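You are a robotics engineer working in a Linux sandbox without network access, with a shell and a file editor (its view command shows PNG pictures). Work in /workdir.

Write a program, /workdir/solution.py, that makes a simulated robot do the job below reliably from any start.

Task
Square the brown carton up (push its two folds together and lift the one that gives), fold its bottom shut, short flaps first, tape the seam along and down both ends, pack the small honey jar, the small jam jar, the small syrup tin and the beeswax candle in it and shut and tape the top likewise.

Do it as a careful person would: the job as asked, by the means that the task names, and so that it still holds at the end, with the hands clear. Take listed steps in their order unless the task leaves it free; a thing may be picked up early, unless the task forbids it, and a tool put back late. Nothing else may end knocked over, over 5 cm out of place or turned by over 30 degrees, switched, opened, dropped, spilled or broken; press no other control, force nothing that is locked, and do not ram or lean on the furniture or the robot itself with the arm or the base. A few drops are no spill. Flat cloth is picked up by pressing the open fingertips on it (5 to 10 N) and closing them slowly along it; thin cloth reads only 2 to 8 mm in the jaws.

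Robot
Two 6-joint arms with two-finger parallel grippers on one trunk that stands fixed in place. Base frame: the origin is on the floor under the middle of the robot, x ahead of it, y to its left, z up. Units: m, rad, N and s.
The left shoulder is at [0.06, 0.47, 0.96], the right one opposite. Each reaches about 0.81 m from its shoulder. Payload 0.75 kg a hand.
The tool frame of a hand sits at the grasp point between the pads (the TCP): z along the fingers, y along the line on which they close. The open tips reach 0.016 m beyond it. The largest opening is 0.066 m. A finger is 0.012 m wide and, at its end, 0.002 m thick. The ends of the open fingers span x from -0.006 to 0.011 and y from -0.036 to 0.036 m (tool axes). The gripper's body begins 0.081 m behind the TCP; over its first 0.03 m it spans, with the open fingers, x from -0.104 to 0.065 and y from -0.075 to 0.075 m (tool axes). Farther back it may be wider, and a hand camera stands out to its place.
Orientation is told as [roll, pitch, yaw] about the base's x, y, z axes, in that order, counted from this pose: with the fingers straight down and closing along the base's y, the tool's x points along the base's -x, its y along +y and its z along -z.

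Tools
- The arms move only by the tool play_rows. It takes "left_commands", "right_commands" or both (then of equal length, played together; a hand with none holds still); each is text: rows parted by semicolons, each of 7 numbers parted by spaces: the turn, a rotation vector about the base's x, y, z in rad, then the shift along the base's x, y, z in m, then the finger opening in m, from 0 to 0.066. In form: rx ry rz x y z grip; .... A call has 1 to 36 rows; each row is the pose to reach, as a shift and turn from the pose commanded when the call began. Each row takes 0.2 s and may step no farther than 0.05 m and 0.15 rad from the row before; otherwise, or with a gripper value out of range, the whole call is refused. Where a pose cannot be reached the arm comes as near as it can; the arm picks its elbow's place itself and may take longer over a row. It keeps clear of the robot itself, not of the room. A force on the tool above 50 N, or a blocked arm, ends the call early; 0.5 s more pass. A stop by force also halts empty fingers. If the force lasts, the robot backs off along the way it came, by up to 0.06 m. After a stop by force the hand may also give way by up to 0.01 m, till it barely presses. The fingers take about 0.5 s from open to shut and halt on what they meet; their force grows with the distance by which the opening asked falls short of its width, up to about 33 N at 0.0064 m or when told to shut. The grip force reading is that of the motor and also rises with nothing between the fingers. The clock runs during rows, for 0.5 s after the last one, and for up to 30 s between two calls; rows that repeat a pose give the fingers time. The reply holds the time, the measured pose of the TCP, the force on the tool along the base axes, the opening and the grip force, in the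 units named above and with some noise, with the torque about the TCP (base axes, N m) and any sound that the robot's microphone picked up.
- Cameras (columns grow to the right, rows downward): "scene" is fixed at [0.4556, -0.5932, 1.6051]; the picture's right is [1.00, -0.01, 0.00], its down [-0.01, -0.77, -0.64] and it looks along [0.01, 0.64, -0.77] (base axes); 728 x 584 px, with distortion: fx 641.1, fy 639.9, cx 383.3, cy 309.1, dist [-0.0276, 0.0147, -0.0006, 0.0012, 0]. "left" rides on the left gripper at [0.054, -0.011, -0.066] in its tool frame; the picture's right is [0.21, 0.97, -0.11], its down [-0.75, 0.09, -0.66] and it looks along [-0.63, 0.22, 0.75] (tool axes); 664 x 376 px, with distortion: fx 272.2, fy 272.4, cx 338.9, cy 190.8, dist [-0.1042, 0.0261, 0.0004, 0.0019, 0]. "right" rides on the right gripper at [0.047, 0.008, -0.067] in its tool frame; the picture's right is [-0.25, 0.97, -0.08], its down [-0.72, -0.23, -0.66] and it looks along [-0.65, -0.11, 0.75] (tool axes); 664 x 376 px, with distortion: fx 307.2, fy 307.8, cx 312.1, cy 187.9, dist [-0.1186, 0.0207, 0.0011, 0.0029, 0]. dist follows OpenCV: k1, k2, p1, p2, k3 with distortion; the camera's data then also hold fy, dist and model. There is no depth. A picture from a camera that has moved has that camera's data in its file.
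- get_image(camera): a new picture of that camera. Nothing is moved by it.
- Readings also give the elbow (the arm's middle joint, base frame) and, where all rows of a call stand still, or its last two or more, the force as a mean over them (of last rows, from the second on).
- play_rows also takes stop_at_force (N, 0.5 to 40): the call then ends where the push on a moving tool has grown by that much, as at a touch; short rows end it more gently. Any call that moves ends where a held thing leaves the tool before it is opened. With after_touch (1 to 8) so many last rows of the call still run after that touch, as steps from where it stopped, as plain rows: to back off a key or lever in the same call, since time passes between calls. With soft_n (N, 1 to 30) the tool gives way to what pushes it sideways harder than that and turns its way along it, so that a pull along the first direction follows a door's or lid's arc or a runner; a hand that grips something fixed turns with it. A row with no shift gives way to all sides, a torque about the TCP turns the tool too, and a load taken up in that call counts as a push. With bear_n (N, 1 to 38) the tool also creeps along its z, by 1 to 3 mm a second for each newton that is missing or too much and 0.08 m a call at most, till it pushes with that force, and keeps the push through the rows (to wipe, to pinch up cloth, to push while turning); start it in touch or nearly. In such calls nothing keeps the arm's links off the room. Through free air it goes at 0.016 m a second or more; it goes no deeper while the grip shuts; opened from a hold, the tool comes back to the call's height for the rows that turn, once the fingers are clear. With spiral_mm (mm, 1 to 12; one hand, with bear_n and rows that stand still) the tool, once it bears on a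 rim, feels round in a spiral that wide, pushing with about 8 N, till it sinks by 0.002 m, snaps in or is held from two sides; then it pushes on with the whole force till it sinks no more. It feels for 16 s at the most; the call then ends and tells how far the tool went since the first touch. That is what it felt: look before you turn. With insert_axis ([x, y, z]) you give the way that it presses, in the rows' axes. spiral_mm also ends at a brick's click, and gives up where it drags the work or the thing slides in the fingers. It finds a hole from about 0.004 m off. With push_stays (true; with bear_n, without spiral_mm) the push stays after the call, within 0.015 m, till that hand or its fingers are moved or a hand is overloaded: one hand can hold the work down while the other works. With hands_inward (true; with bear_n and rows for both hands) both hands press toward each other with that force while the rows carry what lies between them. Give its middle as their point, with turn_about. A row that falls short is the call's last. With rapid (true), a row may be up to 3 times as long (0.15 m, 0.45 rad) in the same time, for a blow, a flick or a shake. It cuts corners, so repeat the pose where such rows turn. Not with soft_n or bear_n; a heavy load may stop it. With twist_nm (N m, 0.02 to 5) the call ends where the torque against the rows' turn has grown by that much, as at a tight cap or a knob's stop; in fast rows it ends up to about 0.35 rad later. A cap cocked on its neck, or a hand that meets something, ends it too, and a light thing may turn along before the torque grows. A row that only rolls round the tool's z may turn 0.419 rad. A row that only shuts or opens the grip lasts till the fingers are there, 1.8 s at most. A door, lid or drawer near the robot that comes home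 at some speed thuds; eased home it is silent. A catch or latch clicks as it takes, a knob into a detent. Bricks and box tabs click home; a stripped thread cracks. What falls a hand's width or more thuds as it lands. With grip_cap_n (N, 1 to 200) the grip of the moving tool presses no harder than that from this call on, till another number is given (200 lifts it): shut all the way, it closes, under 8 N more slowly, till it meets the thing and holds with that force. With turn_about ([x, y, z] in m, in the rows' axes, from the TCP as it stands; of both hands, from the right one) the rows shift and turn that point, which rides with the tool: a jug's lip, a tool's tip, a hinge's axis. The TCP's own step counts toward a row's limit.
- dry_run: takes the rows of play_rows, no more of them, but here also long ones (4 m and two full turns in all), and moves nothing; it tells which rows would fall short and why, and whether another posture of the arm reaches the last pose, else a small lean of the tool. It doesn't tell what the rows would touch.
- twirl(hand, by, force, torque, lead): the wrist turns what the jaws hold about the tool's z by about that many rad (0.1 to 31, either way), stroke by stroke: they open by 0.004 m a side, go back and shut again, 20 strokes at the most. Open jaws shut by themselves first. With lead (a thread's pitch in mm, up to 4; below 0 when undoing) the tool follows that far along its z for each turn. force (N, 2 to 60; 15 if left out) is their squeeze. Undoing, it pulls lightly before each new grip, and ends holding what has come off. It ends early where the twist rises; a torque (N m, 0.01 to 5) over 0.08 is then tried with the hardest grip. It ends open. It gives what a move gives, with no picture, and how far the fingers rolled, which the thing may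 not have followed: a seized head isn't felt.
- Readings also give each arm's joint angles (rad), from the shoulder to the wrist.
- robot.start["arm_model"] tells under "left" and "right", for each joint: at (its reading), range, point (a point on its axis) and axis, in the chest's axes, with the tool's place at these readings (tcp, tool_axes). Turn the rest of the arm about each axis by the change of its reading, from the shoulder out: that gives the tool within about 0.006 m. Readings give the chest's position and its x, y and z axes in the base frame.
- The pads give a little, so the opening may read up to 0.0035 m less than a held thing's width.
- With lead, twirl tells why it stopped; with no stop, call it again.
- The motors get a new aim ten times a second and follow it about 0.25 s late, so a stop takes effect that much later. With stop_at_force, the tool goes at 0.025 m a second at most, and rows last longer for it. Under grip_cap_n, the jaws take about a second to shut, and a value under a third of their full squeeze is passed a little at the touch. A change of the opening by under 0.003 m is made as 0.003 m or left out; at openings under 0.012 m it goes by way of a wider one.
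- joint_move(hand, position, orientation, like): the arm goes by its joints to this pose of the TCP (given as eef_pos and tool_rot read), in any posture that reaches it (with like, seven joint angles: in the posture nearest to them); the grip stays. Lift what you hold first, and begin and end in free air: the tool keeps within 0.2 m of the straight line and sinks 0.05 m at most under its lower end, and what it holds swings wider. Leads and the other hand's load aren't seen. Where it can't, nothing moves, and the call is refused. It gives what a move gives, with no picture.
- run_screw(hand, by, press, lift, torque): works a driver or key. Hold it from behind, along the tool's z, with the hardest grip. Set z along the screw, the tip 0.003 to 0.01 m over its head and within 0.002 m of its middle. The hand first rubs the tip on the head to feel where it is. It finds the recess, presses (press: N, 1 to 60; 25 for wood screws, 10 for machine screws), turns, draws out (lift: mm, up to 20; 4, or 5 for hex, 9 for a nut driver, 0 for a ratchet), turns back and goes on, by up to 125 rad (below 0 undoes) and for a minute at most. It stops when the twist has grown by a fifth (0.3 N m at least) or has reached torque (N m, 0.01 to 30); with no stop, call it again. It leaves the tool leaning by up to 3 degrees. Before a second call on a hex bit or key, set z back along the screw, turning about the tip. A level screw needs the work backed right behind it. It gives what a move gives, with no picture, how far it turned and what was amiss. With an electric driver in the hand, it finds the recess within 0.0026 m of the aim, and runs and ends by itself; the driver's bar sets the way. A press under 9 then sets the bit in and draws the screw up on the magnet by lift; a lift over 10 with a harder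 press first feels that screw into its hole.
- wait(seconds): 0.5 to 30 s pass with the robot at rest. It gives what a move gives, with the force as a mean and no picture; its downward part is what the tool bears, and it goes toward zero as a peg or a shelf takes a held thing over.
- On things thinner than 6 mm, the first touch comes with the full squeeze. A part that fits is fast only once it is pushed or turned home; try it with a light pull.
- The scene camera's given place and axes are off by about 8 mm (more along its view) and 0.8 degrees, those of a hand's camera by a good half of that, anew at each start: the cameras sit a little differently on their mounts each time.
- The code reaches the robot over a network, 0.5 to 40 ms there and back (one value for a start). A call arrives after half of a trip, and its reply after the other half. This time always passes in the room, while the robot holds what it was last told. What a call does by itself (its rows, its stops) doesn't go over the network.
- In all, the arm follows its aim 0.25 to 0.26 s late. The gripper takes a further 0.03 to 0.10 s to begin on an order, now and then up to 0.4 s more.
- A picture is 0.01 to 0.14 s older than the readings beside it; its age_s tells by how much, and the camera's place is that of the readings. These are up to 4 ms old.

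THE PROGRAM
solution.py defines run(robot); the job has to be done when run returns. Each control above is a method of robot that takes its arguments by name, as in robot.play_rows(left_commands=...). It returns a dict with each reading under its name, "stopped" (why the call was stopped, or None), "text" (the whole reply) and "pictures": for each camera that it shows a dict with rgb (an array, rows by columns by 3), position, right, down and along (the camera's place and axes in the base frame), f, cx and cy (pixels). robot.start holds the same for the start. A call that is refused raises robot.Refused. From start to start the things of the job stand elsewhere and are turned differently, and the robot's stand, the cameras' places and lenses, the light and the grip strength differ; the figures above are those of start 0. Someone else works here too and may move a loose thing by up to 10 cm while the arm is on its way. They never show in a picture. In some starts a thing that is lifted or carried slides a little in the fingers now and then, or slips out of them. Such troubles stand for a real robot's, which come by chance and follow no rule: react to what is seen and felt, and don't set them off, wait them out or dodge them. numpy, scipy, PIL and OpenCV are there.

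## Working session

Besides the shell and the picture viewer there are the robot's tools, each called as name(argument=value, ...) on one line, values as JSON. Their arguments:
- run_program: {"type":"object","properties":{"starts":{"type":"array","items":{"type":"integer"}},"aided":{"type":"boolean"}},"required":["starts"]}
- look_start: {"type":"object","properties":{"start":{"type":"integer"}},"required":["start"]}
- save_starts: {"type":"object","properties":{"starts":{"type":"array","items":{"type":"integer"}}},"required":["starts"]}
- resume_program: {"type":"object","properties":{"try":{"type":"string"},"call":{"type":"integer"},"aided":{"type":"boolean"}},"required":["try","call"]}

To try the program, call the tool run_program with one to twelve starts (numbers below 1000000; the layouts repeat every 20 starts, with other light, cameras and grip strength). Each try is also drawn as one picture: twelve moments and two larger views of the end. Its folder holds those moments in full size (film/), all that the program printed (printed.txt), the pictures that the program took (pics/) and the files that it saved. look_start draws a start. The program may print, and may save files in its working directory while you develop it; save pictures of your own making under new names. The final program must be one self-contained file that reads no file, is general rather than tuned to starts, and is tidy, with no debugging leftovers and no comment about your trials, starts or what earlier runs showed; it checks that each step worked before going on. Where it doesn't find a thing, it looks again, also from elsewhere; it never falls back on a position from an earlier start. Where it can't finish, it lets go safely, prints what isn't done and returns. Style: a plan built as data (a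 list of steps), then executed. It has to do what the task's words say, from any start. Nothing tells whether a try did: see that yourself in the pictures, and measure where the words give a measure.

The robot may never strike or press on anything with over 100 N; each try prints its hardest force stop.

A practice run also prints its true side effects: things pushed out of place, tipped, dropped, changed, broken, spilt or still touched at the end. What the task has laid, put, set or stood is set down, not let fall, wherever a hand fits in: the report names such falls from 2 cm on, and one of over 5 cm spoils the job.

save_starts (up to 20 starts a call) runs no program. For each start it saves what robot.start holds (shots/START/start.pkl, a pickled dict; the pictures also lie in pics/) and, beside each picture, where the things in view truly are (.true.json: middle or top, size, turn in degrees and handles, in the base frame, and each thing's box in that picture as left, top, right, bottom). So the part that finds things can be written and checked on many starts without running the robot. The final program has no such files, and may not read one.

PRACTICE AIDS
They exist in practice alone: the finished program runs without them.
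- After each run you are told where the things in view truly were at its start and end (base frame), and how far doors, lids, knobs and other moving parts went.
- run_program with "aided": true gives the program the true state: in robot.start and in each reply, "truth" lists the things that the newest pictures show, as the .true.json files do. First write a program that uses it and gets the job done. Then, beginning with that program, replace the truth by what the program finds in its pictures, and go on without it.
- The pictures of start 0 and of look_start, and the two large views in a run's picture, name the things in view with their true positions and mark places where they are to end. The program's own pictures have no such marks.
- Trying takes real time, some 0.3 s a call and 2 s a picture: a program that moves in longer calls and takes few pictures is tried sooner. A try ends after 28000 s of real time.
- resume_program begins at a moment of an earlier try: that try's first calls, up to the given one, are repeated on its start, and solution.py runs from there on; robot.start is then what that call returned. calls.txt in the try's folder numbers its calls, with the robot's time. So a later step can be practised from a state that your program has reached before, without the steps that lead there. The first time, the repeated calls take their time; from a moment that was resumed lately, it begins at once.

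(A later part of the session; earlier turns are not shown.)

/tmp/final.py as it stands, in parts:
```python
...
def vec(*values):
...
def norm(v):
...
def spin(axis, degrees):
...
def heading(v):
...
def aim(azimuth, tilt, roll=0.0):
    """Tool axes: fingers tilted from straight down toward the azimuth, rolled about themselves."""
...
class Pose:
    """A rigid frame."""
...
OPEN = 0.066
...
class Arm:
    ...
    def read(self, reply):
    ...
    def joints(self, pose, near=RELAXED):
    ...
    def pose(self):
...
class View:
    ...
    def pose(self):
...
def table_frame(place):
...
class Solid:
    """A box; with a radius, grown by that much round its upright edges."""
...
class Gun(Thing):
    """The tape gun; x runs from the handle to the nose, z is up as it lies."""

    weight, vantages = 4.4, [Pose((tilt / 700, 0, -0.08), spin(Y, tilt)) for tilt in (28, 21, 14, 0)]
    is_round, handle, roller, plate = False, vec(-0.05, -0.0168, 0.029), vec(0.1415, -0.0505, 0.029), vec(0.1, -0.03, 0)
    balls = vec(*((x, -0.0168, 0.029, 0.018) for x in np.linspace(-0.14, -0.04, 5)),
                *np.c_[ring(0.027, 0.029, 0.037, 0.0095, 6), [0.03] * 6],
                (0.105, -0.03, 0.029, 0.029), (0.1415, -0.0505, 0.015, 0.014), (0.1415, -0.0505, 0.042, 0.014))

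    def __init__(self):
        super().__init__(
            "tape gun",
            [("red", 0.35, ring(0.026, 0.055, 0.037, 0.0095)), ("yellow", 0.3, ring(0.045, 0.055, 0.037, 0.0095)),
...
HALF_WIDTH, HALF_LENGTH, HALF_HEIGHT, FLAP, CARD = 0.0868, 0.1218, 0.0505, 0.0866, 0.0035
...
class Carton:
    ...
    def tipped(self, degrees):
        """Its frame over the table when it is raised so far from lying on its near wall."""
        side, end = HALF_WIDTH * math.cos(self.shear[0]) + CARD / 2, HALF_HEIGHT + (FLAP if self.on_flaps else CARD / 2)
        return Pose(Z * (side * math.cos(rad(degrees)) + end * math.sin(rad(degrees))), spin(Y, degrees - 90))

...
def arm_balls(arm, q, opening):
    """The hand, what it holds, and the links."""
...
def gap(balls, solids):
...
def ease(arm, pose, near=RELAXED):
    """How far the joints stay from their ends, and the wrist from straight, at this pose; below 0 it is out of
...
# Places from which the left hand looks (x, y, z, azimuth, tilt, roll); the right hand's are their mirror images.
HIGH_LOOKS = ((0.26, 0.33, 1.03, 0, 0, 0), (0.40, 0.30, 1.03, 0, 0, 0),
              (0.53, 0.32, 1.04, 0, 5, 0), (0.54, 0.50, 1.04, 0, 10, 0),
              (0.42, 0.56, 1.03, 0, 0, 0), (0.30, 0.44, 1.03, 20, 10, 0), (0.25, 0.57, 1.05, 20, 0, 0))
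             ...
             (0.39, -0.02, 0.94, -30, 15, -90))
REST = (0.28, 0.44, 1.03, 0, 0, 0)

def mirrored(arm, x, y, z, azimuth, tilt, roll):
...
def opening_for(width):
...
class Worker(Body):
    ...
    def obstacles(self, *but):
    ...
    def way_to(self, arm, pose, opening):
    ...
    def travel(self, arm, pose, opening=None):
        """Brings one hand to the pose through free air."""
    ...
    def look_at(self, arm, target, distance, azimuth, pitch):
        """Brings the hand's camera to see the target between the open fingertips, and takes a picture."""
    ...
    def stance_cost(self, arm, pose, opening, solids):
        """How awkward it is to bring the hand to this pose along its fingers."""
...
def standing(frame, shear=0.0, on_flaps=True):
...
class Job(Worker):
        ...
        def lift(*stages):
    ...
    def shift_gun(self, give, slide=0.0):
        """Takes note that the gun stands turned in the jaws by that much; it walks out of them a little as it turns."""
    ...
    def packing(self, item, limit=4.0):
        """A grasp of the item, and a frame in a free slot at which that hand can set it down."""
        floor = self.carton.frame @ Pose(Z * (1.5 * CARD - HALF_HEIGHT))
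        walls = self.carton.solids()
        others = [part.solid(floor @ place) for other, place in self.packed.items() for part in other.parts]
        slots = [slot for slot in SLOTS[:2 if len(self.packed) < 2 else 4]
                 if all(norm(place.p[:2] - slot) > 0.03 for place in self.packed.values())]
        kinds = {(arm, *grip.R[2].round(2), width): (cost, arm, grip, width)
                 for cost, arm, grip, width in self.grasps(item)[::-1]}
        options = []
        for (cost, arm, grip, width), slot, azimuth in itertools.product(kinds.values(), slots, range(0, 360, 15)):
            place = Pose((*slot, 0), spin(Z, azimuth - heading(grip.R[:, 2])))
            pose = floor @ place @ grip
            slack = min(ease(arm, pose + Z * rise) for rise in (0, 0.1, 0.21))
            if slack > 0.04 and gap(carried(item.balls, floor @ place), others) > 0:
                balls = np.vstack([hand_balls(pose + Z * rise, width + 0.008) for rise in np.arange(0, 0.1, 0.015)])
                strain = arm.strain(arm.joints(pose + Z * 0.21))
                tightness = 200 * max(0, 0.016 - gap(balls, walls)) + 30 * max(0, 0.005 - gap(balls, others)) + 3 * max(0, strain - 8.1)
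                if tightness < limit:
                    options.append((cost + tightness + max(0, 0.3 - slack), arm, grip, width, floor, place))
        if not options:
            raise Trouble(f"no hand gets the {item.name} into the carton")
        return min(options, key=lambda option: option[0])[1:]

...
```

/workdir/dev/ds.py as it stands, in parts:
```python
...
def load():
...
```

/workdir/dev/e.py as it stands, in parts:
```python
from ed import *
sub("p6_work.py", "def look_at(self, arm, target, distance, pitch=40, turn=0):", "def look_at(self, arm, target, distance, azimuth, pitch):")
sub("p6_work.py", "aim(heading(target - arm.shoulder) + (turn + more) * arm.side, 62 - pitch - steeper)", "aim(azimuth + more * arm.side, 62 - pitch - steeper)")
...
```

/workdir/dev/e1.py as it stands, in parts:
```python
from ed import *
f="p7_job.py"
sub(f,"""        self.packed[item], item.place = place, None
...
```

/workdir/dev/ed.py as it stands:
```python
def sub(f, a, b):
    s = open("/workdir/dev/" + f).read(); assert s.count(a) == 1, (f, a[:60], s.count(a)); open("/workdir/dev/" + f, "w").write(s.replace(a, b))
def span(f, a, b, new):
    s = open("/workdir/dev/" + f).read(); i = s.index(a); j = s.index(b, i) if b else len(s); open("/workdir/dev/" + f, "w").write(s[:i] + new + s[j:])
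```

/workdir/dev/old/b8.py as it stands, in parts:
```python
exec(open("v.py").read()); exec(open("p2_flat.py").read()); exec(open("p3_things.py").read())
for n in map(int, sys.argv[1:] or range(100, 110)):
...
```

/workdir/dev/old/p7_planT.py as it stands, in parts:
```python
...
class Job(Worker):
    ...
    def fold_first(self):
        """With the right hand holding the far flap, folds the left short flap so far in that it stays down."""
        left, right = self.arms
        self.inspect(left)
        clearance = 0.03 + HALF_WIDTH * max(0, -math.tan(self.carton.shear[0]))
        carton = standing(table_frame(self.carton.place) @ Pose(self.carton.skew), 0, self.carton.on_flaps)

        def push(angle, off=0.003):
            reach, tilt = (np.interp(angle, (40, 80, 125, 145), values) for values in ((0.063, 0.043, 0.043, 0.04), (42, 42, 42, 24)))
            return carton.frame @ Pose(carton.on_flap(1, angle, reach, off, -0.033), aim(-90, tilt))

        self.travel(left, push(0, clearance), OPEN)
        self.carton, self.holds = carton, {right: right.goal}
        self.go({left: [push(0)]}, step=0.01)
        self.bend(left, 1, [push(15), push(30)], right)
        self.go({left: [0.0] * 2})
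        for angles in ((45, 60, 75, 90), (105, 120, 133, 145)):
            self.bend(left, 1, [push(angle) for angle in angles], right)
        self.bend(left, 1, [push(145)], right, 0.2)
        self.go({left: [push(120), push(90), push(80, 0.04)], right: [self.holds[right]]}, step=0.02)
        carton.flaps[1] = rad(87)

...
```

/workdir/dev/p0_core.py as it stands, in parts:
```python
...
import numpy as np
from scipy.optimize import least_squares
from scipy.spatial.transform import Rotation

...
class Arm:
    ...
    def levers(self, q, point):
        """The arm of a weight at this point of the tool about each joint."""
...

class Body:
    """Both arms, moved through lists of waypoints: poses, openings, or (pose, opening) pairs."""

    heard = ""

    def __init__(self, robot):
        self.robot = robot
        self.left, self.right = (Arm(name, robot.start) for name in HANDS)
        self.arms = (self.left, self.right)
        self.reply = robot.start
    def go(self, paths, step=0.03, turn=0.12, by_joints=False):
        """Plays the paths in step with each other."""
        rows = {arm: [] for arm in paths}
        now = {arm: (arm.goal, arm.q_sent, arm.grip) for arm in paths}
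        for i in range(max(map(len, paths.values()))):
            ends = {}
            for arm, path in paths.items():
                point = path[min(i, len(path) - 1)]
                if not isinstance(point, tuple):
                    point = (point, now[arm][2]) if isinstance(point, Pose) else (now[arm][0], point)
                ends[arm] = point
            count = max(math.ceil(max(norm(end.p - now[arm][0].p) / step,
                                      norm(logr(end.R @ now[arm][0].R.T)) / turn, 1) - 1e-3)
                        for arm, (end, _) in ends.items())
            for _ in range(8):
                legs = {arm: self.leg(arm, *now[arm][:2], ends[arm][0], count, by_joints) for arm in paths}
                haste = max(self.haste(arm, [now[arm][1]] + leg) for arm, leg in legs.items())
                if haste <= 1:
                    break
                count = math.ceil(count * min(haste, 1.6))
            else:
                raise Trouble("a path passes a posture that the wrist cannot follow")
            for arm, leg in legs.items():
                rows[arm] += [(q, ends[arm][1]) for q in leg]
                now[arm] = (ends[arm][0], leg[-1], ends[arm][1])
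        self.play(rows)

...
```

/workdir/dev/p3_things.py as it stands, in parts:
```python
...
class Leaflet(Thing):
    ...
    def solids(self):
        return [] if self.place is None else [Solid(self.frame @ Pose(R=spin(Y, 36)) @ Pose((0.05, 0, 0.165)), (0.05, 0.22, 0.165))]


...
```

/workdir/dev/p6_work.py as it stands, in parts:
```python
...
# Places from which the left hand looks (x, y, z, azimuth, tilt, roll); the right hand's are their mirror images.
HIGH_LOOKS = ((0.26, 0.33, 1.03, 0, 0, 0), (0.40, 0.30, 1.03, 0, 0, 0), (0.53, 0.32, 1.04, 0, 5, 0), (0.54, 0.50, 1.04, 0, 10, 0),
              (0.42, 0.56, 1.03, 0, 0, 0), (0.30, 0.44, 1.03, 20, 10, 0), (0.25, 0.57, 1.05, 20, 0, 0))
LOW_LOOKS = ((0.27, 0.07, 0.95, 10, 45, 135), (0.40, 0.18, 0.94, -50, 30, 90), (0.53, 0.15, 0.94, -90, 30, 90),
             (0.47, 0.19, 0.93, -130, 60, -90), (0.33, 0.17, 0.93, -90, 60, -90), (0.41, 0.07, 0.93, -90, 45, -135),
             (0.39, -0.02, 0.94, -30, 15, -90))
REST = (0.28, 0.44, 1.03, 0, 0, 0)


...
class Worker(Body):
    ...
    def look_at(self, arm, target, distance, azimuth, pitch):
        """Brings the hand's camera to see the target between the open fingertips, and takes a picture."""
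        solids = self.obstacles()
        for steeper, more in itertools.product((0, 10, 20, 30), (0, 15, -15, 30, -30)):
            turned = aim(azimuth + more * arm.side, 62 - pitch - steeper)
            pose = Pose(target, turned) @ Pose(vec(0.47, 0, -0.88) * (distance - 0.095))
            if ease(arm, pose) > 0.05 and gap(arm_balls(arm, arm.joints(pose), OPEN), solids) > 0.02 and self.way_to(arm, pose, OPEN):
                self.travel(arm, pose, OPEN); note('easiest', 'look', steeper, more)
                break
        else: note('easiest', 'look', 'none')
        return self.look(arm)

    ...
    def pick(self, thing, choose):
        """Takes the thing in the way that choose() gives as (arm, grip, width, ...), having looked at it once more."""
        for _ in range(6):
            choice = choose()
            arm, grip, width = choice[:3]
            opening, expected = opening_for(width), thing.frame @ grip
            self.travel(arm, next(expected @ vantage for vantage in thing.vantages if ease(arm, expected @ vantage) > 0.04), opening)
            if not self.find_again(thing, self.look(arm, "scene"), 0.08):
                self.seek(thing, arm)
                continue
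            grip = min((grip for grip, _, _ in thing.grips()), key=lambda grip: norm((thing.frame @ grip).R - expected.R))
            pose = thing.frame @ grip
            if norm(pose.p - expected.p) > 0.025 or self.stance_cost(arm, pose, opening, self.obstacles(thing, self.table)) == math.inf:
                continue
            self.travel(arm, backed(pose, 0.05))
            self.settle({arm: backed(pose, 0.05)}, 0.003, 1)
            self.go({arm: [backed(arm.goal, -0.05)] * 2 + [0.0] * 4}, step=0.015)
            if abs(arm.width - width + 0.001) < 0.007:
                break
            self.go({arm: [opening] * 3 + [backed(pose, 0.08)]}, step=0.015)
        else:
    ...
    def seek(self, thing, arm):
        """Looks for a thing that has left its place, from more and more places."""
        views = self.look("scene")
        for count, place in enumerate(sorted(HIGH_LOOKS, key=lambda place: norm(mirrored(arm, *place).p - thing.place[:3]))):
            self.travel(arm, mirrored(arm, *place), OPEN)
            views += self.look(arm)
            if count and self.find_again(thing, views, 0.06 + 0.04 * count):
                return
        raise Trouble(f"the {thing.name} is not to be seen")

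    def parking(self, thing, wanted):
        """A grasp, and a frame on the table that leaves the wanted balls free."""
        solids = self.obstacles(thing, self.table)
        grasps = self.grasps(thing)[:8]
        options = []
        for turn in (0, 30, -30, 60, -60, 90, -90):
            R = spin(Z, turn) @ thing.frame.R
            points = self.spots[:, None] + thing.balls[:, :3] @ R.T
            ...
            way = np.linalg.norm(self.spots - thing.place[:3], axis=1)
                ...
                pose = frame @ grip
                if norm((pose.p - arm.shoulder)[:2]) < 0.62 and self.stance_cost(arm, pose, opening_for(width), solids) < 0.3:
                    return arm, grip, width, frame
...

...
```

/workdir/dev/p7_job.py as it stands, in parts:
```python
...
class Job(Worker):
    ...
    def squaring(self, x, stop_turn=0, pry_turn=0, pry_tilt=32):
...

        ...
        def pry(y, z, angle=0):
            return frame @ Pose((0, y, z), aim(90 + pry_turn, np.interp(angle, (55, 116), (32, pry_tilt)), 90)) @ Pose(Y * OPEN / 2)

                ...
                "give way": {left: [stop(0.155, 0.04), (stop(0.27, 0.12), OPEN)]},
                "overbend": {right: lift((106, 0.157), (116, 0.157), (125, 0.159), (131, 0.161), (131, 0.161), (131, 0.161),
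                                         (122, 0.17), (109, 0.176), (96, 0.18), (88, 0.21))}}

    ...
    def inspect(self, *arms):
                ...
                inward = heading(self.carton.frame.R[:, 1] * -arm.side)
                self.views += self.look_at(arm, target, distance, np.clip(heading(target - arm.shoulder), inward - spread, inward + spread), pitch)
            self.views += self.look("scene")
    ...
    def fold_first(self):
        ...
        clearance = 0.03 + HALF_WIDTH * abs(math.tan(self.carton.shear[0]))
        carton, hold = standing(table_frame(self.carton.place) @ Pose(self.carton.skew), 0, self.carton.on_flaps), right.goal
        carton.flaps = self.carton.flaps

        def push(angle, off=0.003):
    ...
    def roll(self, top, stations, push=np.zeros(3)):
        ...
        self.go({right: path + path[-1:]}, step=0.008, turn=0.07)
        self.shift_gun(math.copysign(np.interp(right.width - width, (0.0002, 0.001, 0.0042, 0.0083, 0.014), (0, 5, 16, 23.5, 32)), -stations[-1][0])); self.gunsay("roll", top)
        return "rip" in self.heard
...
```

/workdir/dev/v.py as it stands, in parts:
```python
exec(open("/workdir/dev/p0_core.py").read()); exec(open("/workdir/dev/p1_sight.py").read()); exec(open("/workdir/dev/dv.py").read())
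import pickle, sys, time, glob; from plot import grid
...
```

```bash
cd /workdir/dev; awk 'length>120' /tmp/final.py; PYTHONPATH=. python3 - <<'E'
from ed import *
sub("p6_work.py", """            if ease(arm, pose) > 0.05 and gap(arm_balls(arm, arm.joints(pose), OPEN), solids) > 0.02 and self.way_to(arm, pose, OPEN):""",
"""            if (ease(arm, pose) > 0.05 and gap(arm_balls(arm, arm.joints(pose), OPEN), solids) > 0.02
                    and self.way_to(arm, pose, OPEN)):""")
sub("p6_work.py", """            if norm(pose.p - expected.p) > 0.025 or self.stance_cost(arm, pose, opening, self.obstacles(thing, self.table)) == math.inf:""",
"""            if (norm(pose.p - expected.p) > 0.025
                    or self.stance_cost(arm, pose, opening, self.obstacles(thing, self.table)) == math.inf):""")
sub("p6_work.py", """                if norm((pose.p - arm.shoulder)[:2]) < 0.62 and self.stance_cost(arm, pose, opening_for(width), solids) < 0.3:""",
"""                if (norm((pose.p - arm.shoulder)[:2]) < 0.62
                        and self.stance_cost(arm, pose, opening_for(width), solids) < 0.3):""")
span("p6_work.py", "HIGH_LOOKS = (", "REST = (", """HIGH_LOOKS = ((0.26, 0.33, 1.03, 0, 0, 0), (0.40, 0.30, 1.03, 0, 0, 0), (0.53, 0.32, 1.04, 0, 5, 0),
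              (0.54, 0.50, 1.04, 0, 10, 0), (0.42, 0.56, 1.03, 0, 0, 0), (0.30, 0.44, 1.03, 20, 10, 0),
              (0.25, 0.57, 1.05, 20, 0, 0))
LOW_LOOKS = ((0.27, 0.07, 0.95, 10, 45, 135), (0.40, 0.18, 0.94, -50, 30, 90), (0.53, 0.15, 0.94, -90, 30, 90),
             (0.47, 0.19, 0.93, -130, 60, -90), (0.33, 0.17, 0.93, -90, 60, -90), (0.41, 0.07, 0.93, -90, 45, -135),
             (0.39, -0.02, 0.94, -30, 15, -90))
""")
sub("p6_work.py", """            self.travel(arm, next(expected @ vantage for vantage in thing.vantages if ease(arm, expected @ vantage) > 0.04), opening)""",
"""            vantages = (expected @ vantage for vantage in thing.vantages)
            self.travel(arm, next(vantage for vantage in vantages if ease(arm, vantage) > 0.04), opening)""")
sub("p6_work.py", """        for count, place in enumerate(sorted(HIGH_LOOKS, key=lambda place: norm(mirrored(arm, *place).p - thing.place[:3]))):""",
"""        places = sorted(HIGH_LOOKS, key=lambda place: norm(mirrored(arm, *place).p - thing.place[:3]))
        for count, place in enumerate(places):""")
sub("p7_job.py", """            return frame @ Pose((0, y, z), aim(90 + pry_turn, np.interp(angle, (55, 116), (32, pry_tilt)), 90)) @ Pose(Y * OPEN / 2)""",
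"""            tilt = np.interp(angle, (55, 116), (32, pry_tilt))
            return frame @ Pose((0, y, z), aim(90 + pry_turn, tilt, 90)) @ Pose(Y * OPEN / 2)""")
sub("p7_job.py", """lift((106, 0.157), (116, 0.157), (125, 0.159), (131, 0.161), (131, 0.161), (131, 0.161),
                                         (122, 0.17),""", """lift((106, 0.157), (116, 0.157), (125, 0.159), *[(131, 0.161)] * 3,
                                         (122, 0.17),""")
sub("p7_job.py", """                self.views += self.look_at(arm, target, distance, np.clip(heading(target - arm.shoulder), inward - spread, inward + spread), pitch)""",
"""                azimuth = np.clip(heading(target - arm.shoulder), inward - spread, inward + spread)
                self.views += self.look_at(arm, target, distance, azimuth, pitch)""")
sub("p7_job.py", """        carton, hold = standing(table_frame(self.carton.place) @ Pose(self.carton.skew), 0, self.carton.on_flaps), right.goal
        carton.flaps = self.carton.flaps
""", """        carton = standing(table_frame(self.carton.place) @ Pose(self.carton.skew), 0, self.carton.on_flaps)
        carton.flaps, hold = self.carton.flaps, right.goal
""")
sub("p7_job.py", """        self.shift_gun(math.copysign(np.interp(right.width - width, (0.0002, 0.001, 0.0042, 0.0083, 0.014), (0, 5, 16, 23.5, 32)), -stations[-1][0])); """,
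"""        give = np.interp(right.width - width, (0.0002, 0.001, 0.0042, 0.0083, 0.014), (0, 5, 16, 23.5, 32))
        self.shift_gun(math.copysign(give, -stations[-1][0])); """)
sub("p3_things.py", """        return [] if self.place is None else [Solid(self.frame @ Pose(R=spin(Y, 36)) @ Pose((0.05, 0, 0.165)), (0.05, 0.22, 0.165))]""",
"""        if self.place is None:
            return []
        return [Solid(self.frame @ Pose(R=spin(Y, 36)) @ Pose((0.05, 0, 0.165)), (0.05, 0.22, 0.165))]""")
sub("p7_job.py", """tightness = 200 * max(0, 0.016 - gap(balls, walls)) + 30 * max(0, 0.005 - gap(balls, others)) + 3 * max(0, strain - 8.1)""",
"""tightness = (200 * max(0, 0.016 - gap(balls, walls)) + 30 * max(0, 0.005 - gap(balls, others))
                             + 3 * max(0, strain - 8.1))""")
sub("p4_carton.py", """        side, end = HALF_WIDTH * math.cos(self.shear[0]) + CARD / 2, HALF_HEIGHT""", """        side = HALF_WIDTH * math.cos(self.shear[0]) + CARD / 2
        end = HALF_HEIGHT""")
sub("p3_things.py", """    is_round, handle, roller, plate = False, vec(""", """    is_round = False
    handle, roller, plate = vec(""")
E
./mkf /tmp/final.py; awk 'length>120' /tmp/final.py
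python3 - <<'E'
import ast, collections, builtins
src=open('/tmp/final.py').read(); t=ast.parse(src)
loads=collections.Counter(n.id for n in ast.walk(t) if isinstance(n,ast.Name) and isinstance(n.ctx,ast.Load))+collections.Counter(n.attr for n in ast.walk(t) if isinstance(n,ast.Attribute) and isinstance(n.ctx,ast.Load))
defs={n.name for n in ast.walk(t) if isinstance(n,(ast.FunctionDef,ast.ClassDef))}|{n.id for n in ast.walk(t) if isinstance(n,ast.Name) and isinstance(n.ctx,ast.Store)}|{n.attr for n in ast.walk(t) if isinstance(n,ast.Attribute) and isinstance(n.ctx,ast.Store)}|{(a.asname or a.name) for n in ast.walk(t) if isinstance(n,(ast.Import,ast.ImportFrom)) for a in n.names}|{a.arg for a in ast.walk(t) if isinstance(a,ast.arg)}|{n.name for n in ast.walk(t) if isinstance(n,ast.ExceptHandler)}
print("unused", sorted(d for d in defs if d and not loads[d]))
print("undefined", sorted({n.id for n in ast.walk(t) if isinstance(n,ast.Name)}-defs-set(dir(builtins))))
print("self.undefined", sorted({n.attr for n in ast.walk(t) if isinstance(n,ast.Attribute) and isinstance(n.value,ast.Name) and n.value.id in("self","job")}-defs))
for f in ast.walk(t):
    if isinstance(f,ast.FunctionDef):
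        L={n.id for n in ast.walk(f) if isinstance(n,ast.Name) and isinstance(n.ctx,ast.Load)}
        S={n.id for n in ast.walk(f) if isinstance(n,ast.Name) and isinstance(n.ctx,ast.Store)}|{a.arg for a in ast.walk(f) if isinstance(a,ast.arg)}
        if S-L-{"_","self"}: print(f.name, S-L-{"_","self"})
E
```

```text
        return 6.05 * math.sin(q[1] + 0.165) + 3.43 * math.sin(q[1] + q[2]) + self.load[0] * self.levers(q, self.load[1])[1]
            end, opening = point if isinstance(point, tuple) else (point, opening) if isinstance(point, Pose) else (pose, point)
        self.held[self.right] = gun, held @ Pose(pivot, spin(Z, turn)) @ Pose(X * (slide + 0.00027 * abs(turn)) - pivot), width
                tightness = 200 * max(0, 0.016 - gap(balls, walls)) + 30 * max(0, 0.005 - gap(balls, others)) + 3 * max(0, strain - 8.1)
2291 lines; longest [120, 120, 124, 127, 128]
        return 6.05 * math.sin(q[1] + 0.165) + 3.43 * math.sin(q[1] + q[2]) + self.load[0] * self.levers(q, self.load[1])[1]
            end, opening = point if isinstance(point, tuple) else (point, opening) if isinstance(point, Pose) else (pose, point)
        self.held[self.right] = gun, held @ Pose(pivot, spin(Z, turn)) @ Pose(X * (slide + 0.00027 * abs(turn)) - pivot), width
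unused ['_', '__add__', '__matmul__', 'least_squares']
undefined []
self.undefined []
```

```bash
cd /workdir/dev; PYTHONPATH=. python3 - <<'E'
from ed import *
sub("p0_core.py", "from scipy.optimize import least_squares\n", "")
sub("p0_core.py", """        return 6.05 * math.sin(q[1] + 0.165) + 3.43 * math.sin(q[1] + q[2]) + self.load[0] * self.levers(q, self.load[1])[1]""",
"""        own = 6.05 * math.sin(q[1] + 0.165) + 3.43 * math.sin(q[1] + q[2])
        return own + self.load[0] * self.levers(q, self.load[1])[1]""")
sub("p6_work.py", """            end, opening = point if isinstance(point, tuple) else (point, opening) if isinstance(point, Pose) else (pose, point)""",
"""            end, opening = waypoint(point, pose, opening)""")
sub("p0_core.py", """            ends = {}
            for arm, path in paths.items():
                point = path[min(i, len(path) - 1)]
                if not isinstance(point, tuple):
                    point = (point, now[arm][2]) if isinstance(point, Pose) else (now[arm][0], point)
                ends[arm] = point
""", """            ends = {arm: waypoint(path[min(i, len(path) - 1)], now[arm][0], now[arm][2]) for arm, path in paths.items()}
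""")
sub("p0_core.py", """class Body:
""", '''def waypoint(point, pose, opening):
    """The point as a pair of pose and opening; what it leaves out stays as it was."""
    return point if isinstance(point, tuple) else (point, opening) if isinstance(point, Pose) else (pose, point)


class Body:
''')
sub("p7_job.py", """        self.held[self.right] = gun, held @ Pose(pivot, spin(Z, turn)) @ Pose(X * (slide + 0.00027 * abs(turn)) - pivot), width""",
"""        held = held @ Pose(pivot, spin(Z, turn)) @ Pose(X * (slide + 0.00027 * abs(turn)) - pivot)
        self.held[self.right] = gun, held, width""")
E
./m4 2>&1 | grep -E "^[0-9]+ " | cut -c1-16 | tr '\n' ';'; ./mkf; tail -55 ../solution.py; cp ../solution.py /workdir/dev/old/final_a.py
```

```text
2292 lines; longest [120, 120, 120, 120, 120]
                thing.is_astray = apart(thing.frame, thing.home) > 0.035
            self.travel(arm, mirrored(arm, *REST), OPEN)


# ---------------------------------------------------------------- the plan

Step = collections.namedtuple("Step", "name act check", defaults=(None,))
TRIES = 5
# Ranges of a flap's angle.
UP, OUT, HALF_DOWN, DOWN_IN = (-45, 30), (-45, 3), (32, 100), (68, 140)


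def make_plan(job):
    def shutting(face):
        return [Step(f"fold the {face}'s first short flap", job.fold_first, partial(job.expect, 6, UP, DOWN_IN, UP)),
                Step(f"fold the {face}'s other flaps", job.fold_long,
                     partial(job.expect, 6, HALF_DOWN, DOWN_IN, HALF_DOWN, DOWN_IN)),
                Step(f"tape the {face}", job.tape, job.check_tape)]

    return [Step("find the carton, the things and the tape gun", job.survey),
            Step("square the carton up", job.square_up, partial(job.expect, 60)),
            Step("stand the carton bottom up", job.stand_up, partial(job.expect, 50)),
            *shutting("bottom"),
            Step("turn the carton over", job.turn_over, partial(job.expect, 8, UP, UP, UP, UP)),
            Step("bend the top's long flaps out", job.flare, partial(job.expect, 8, OUT, UP, OUT, UP)),
            *(Step(f"pack the {item.name}", partial(job.pack, item), partial(job.check_packed, item))
              for item in job.items),
            *shutting("top"),
            Step("take the hands clear", job.clear_hands)]


def succeeds(job, name, *actions):
    """Runs the actions till one of them fails, and tells what went wrong."""
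    try:
        for action in filter(None, actions):
            action()
    except (Trouble, job.robot.Refused, ValueError) as trouble:
        print(f"Could not {name}: {trouble}")
        return False
    return True


def carry_out(job, step):
    for job.attempt in range(TRIES):
        if succeeds(job, step.name, step.act, step.check):
            return True
        if not any(succeeds(job, "take the hands clear", job.clear_hands) for _ in range(3)):
            break
    return False


def run(robot):
    job = Job(robot)
    undone = list(itertools.dropwhile(partial(carry_out, job), make_plan(job)))
    print("Not done: " + "; ".join(step.name for step in undone) if undone else "The job is done.")
```

```bash
cd /workdir/dev; cat m3; ./m4 2>&1 | cut -c1-110 | head -24; cmp ../solution.py old/final_a.py
```

```text
#!/bin/bash
cd /workdir/dev; . ./all.sh; (V=1 python3 mj.py "$ALL" $(seq 0 9) > /tmp/a.txt 2>&1 & V=1 python3 mj.py "$ALL" $(seq 10 19) > /tmp/b.txt 2>&1; wait); cat /tmp/a.txt /tmp/b.txt | awk '/^    packing/{p=p" "$3 substr($4,1,1)} /^[0-9A-Z]/{if($2=="ok")printf "%s:%s; ",$1,p; else print "\n"substr($0,1,170),p; p=""}'
0: lift_gun:tap-18,lift_gunT:tap-18,run_wallT:stand-0,lay_tapeT:stand7; 1: lift_gun:tap-18,lift_gunT:tap-18,ru
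```

```bash
cat /tmp/a.txt /tmp/b.txt | grep -E "^[0-9]+ " | cut -d' ' -f1-2 | tr '\n' ';'; cd /workdir
```

```text
0 ok;1 ok;2 ok;3 ok;4 ok;5 ok;6 ok;7 ok;8 ok;9 ok;10 ok;11 ok;12 ok;13 ok;14 ok;15 ok;16 ok;17 ok;18 ok;19 ok;
```

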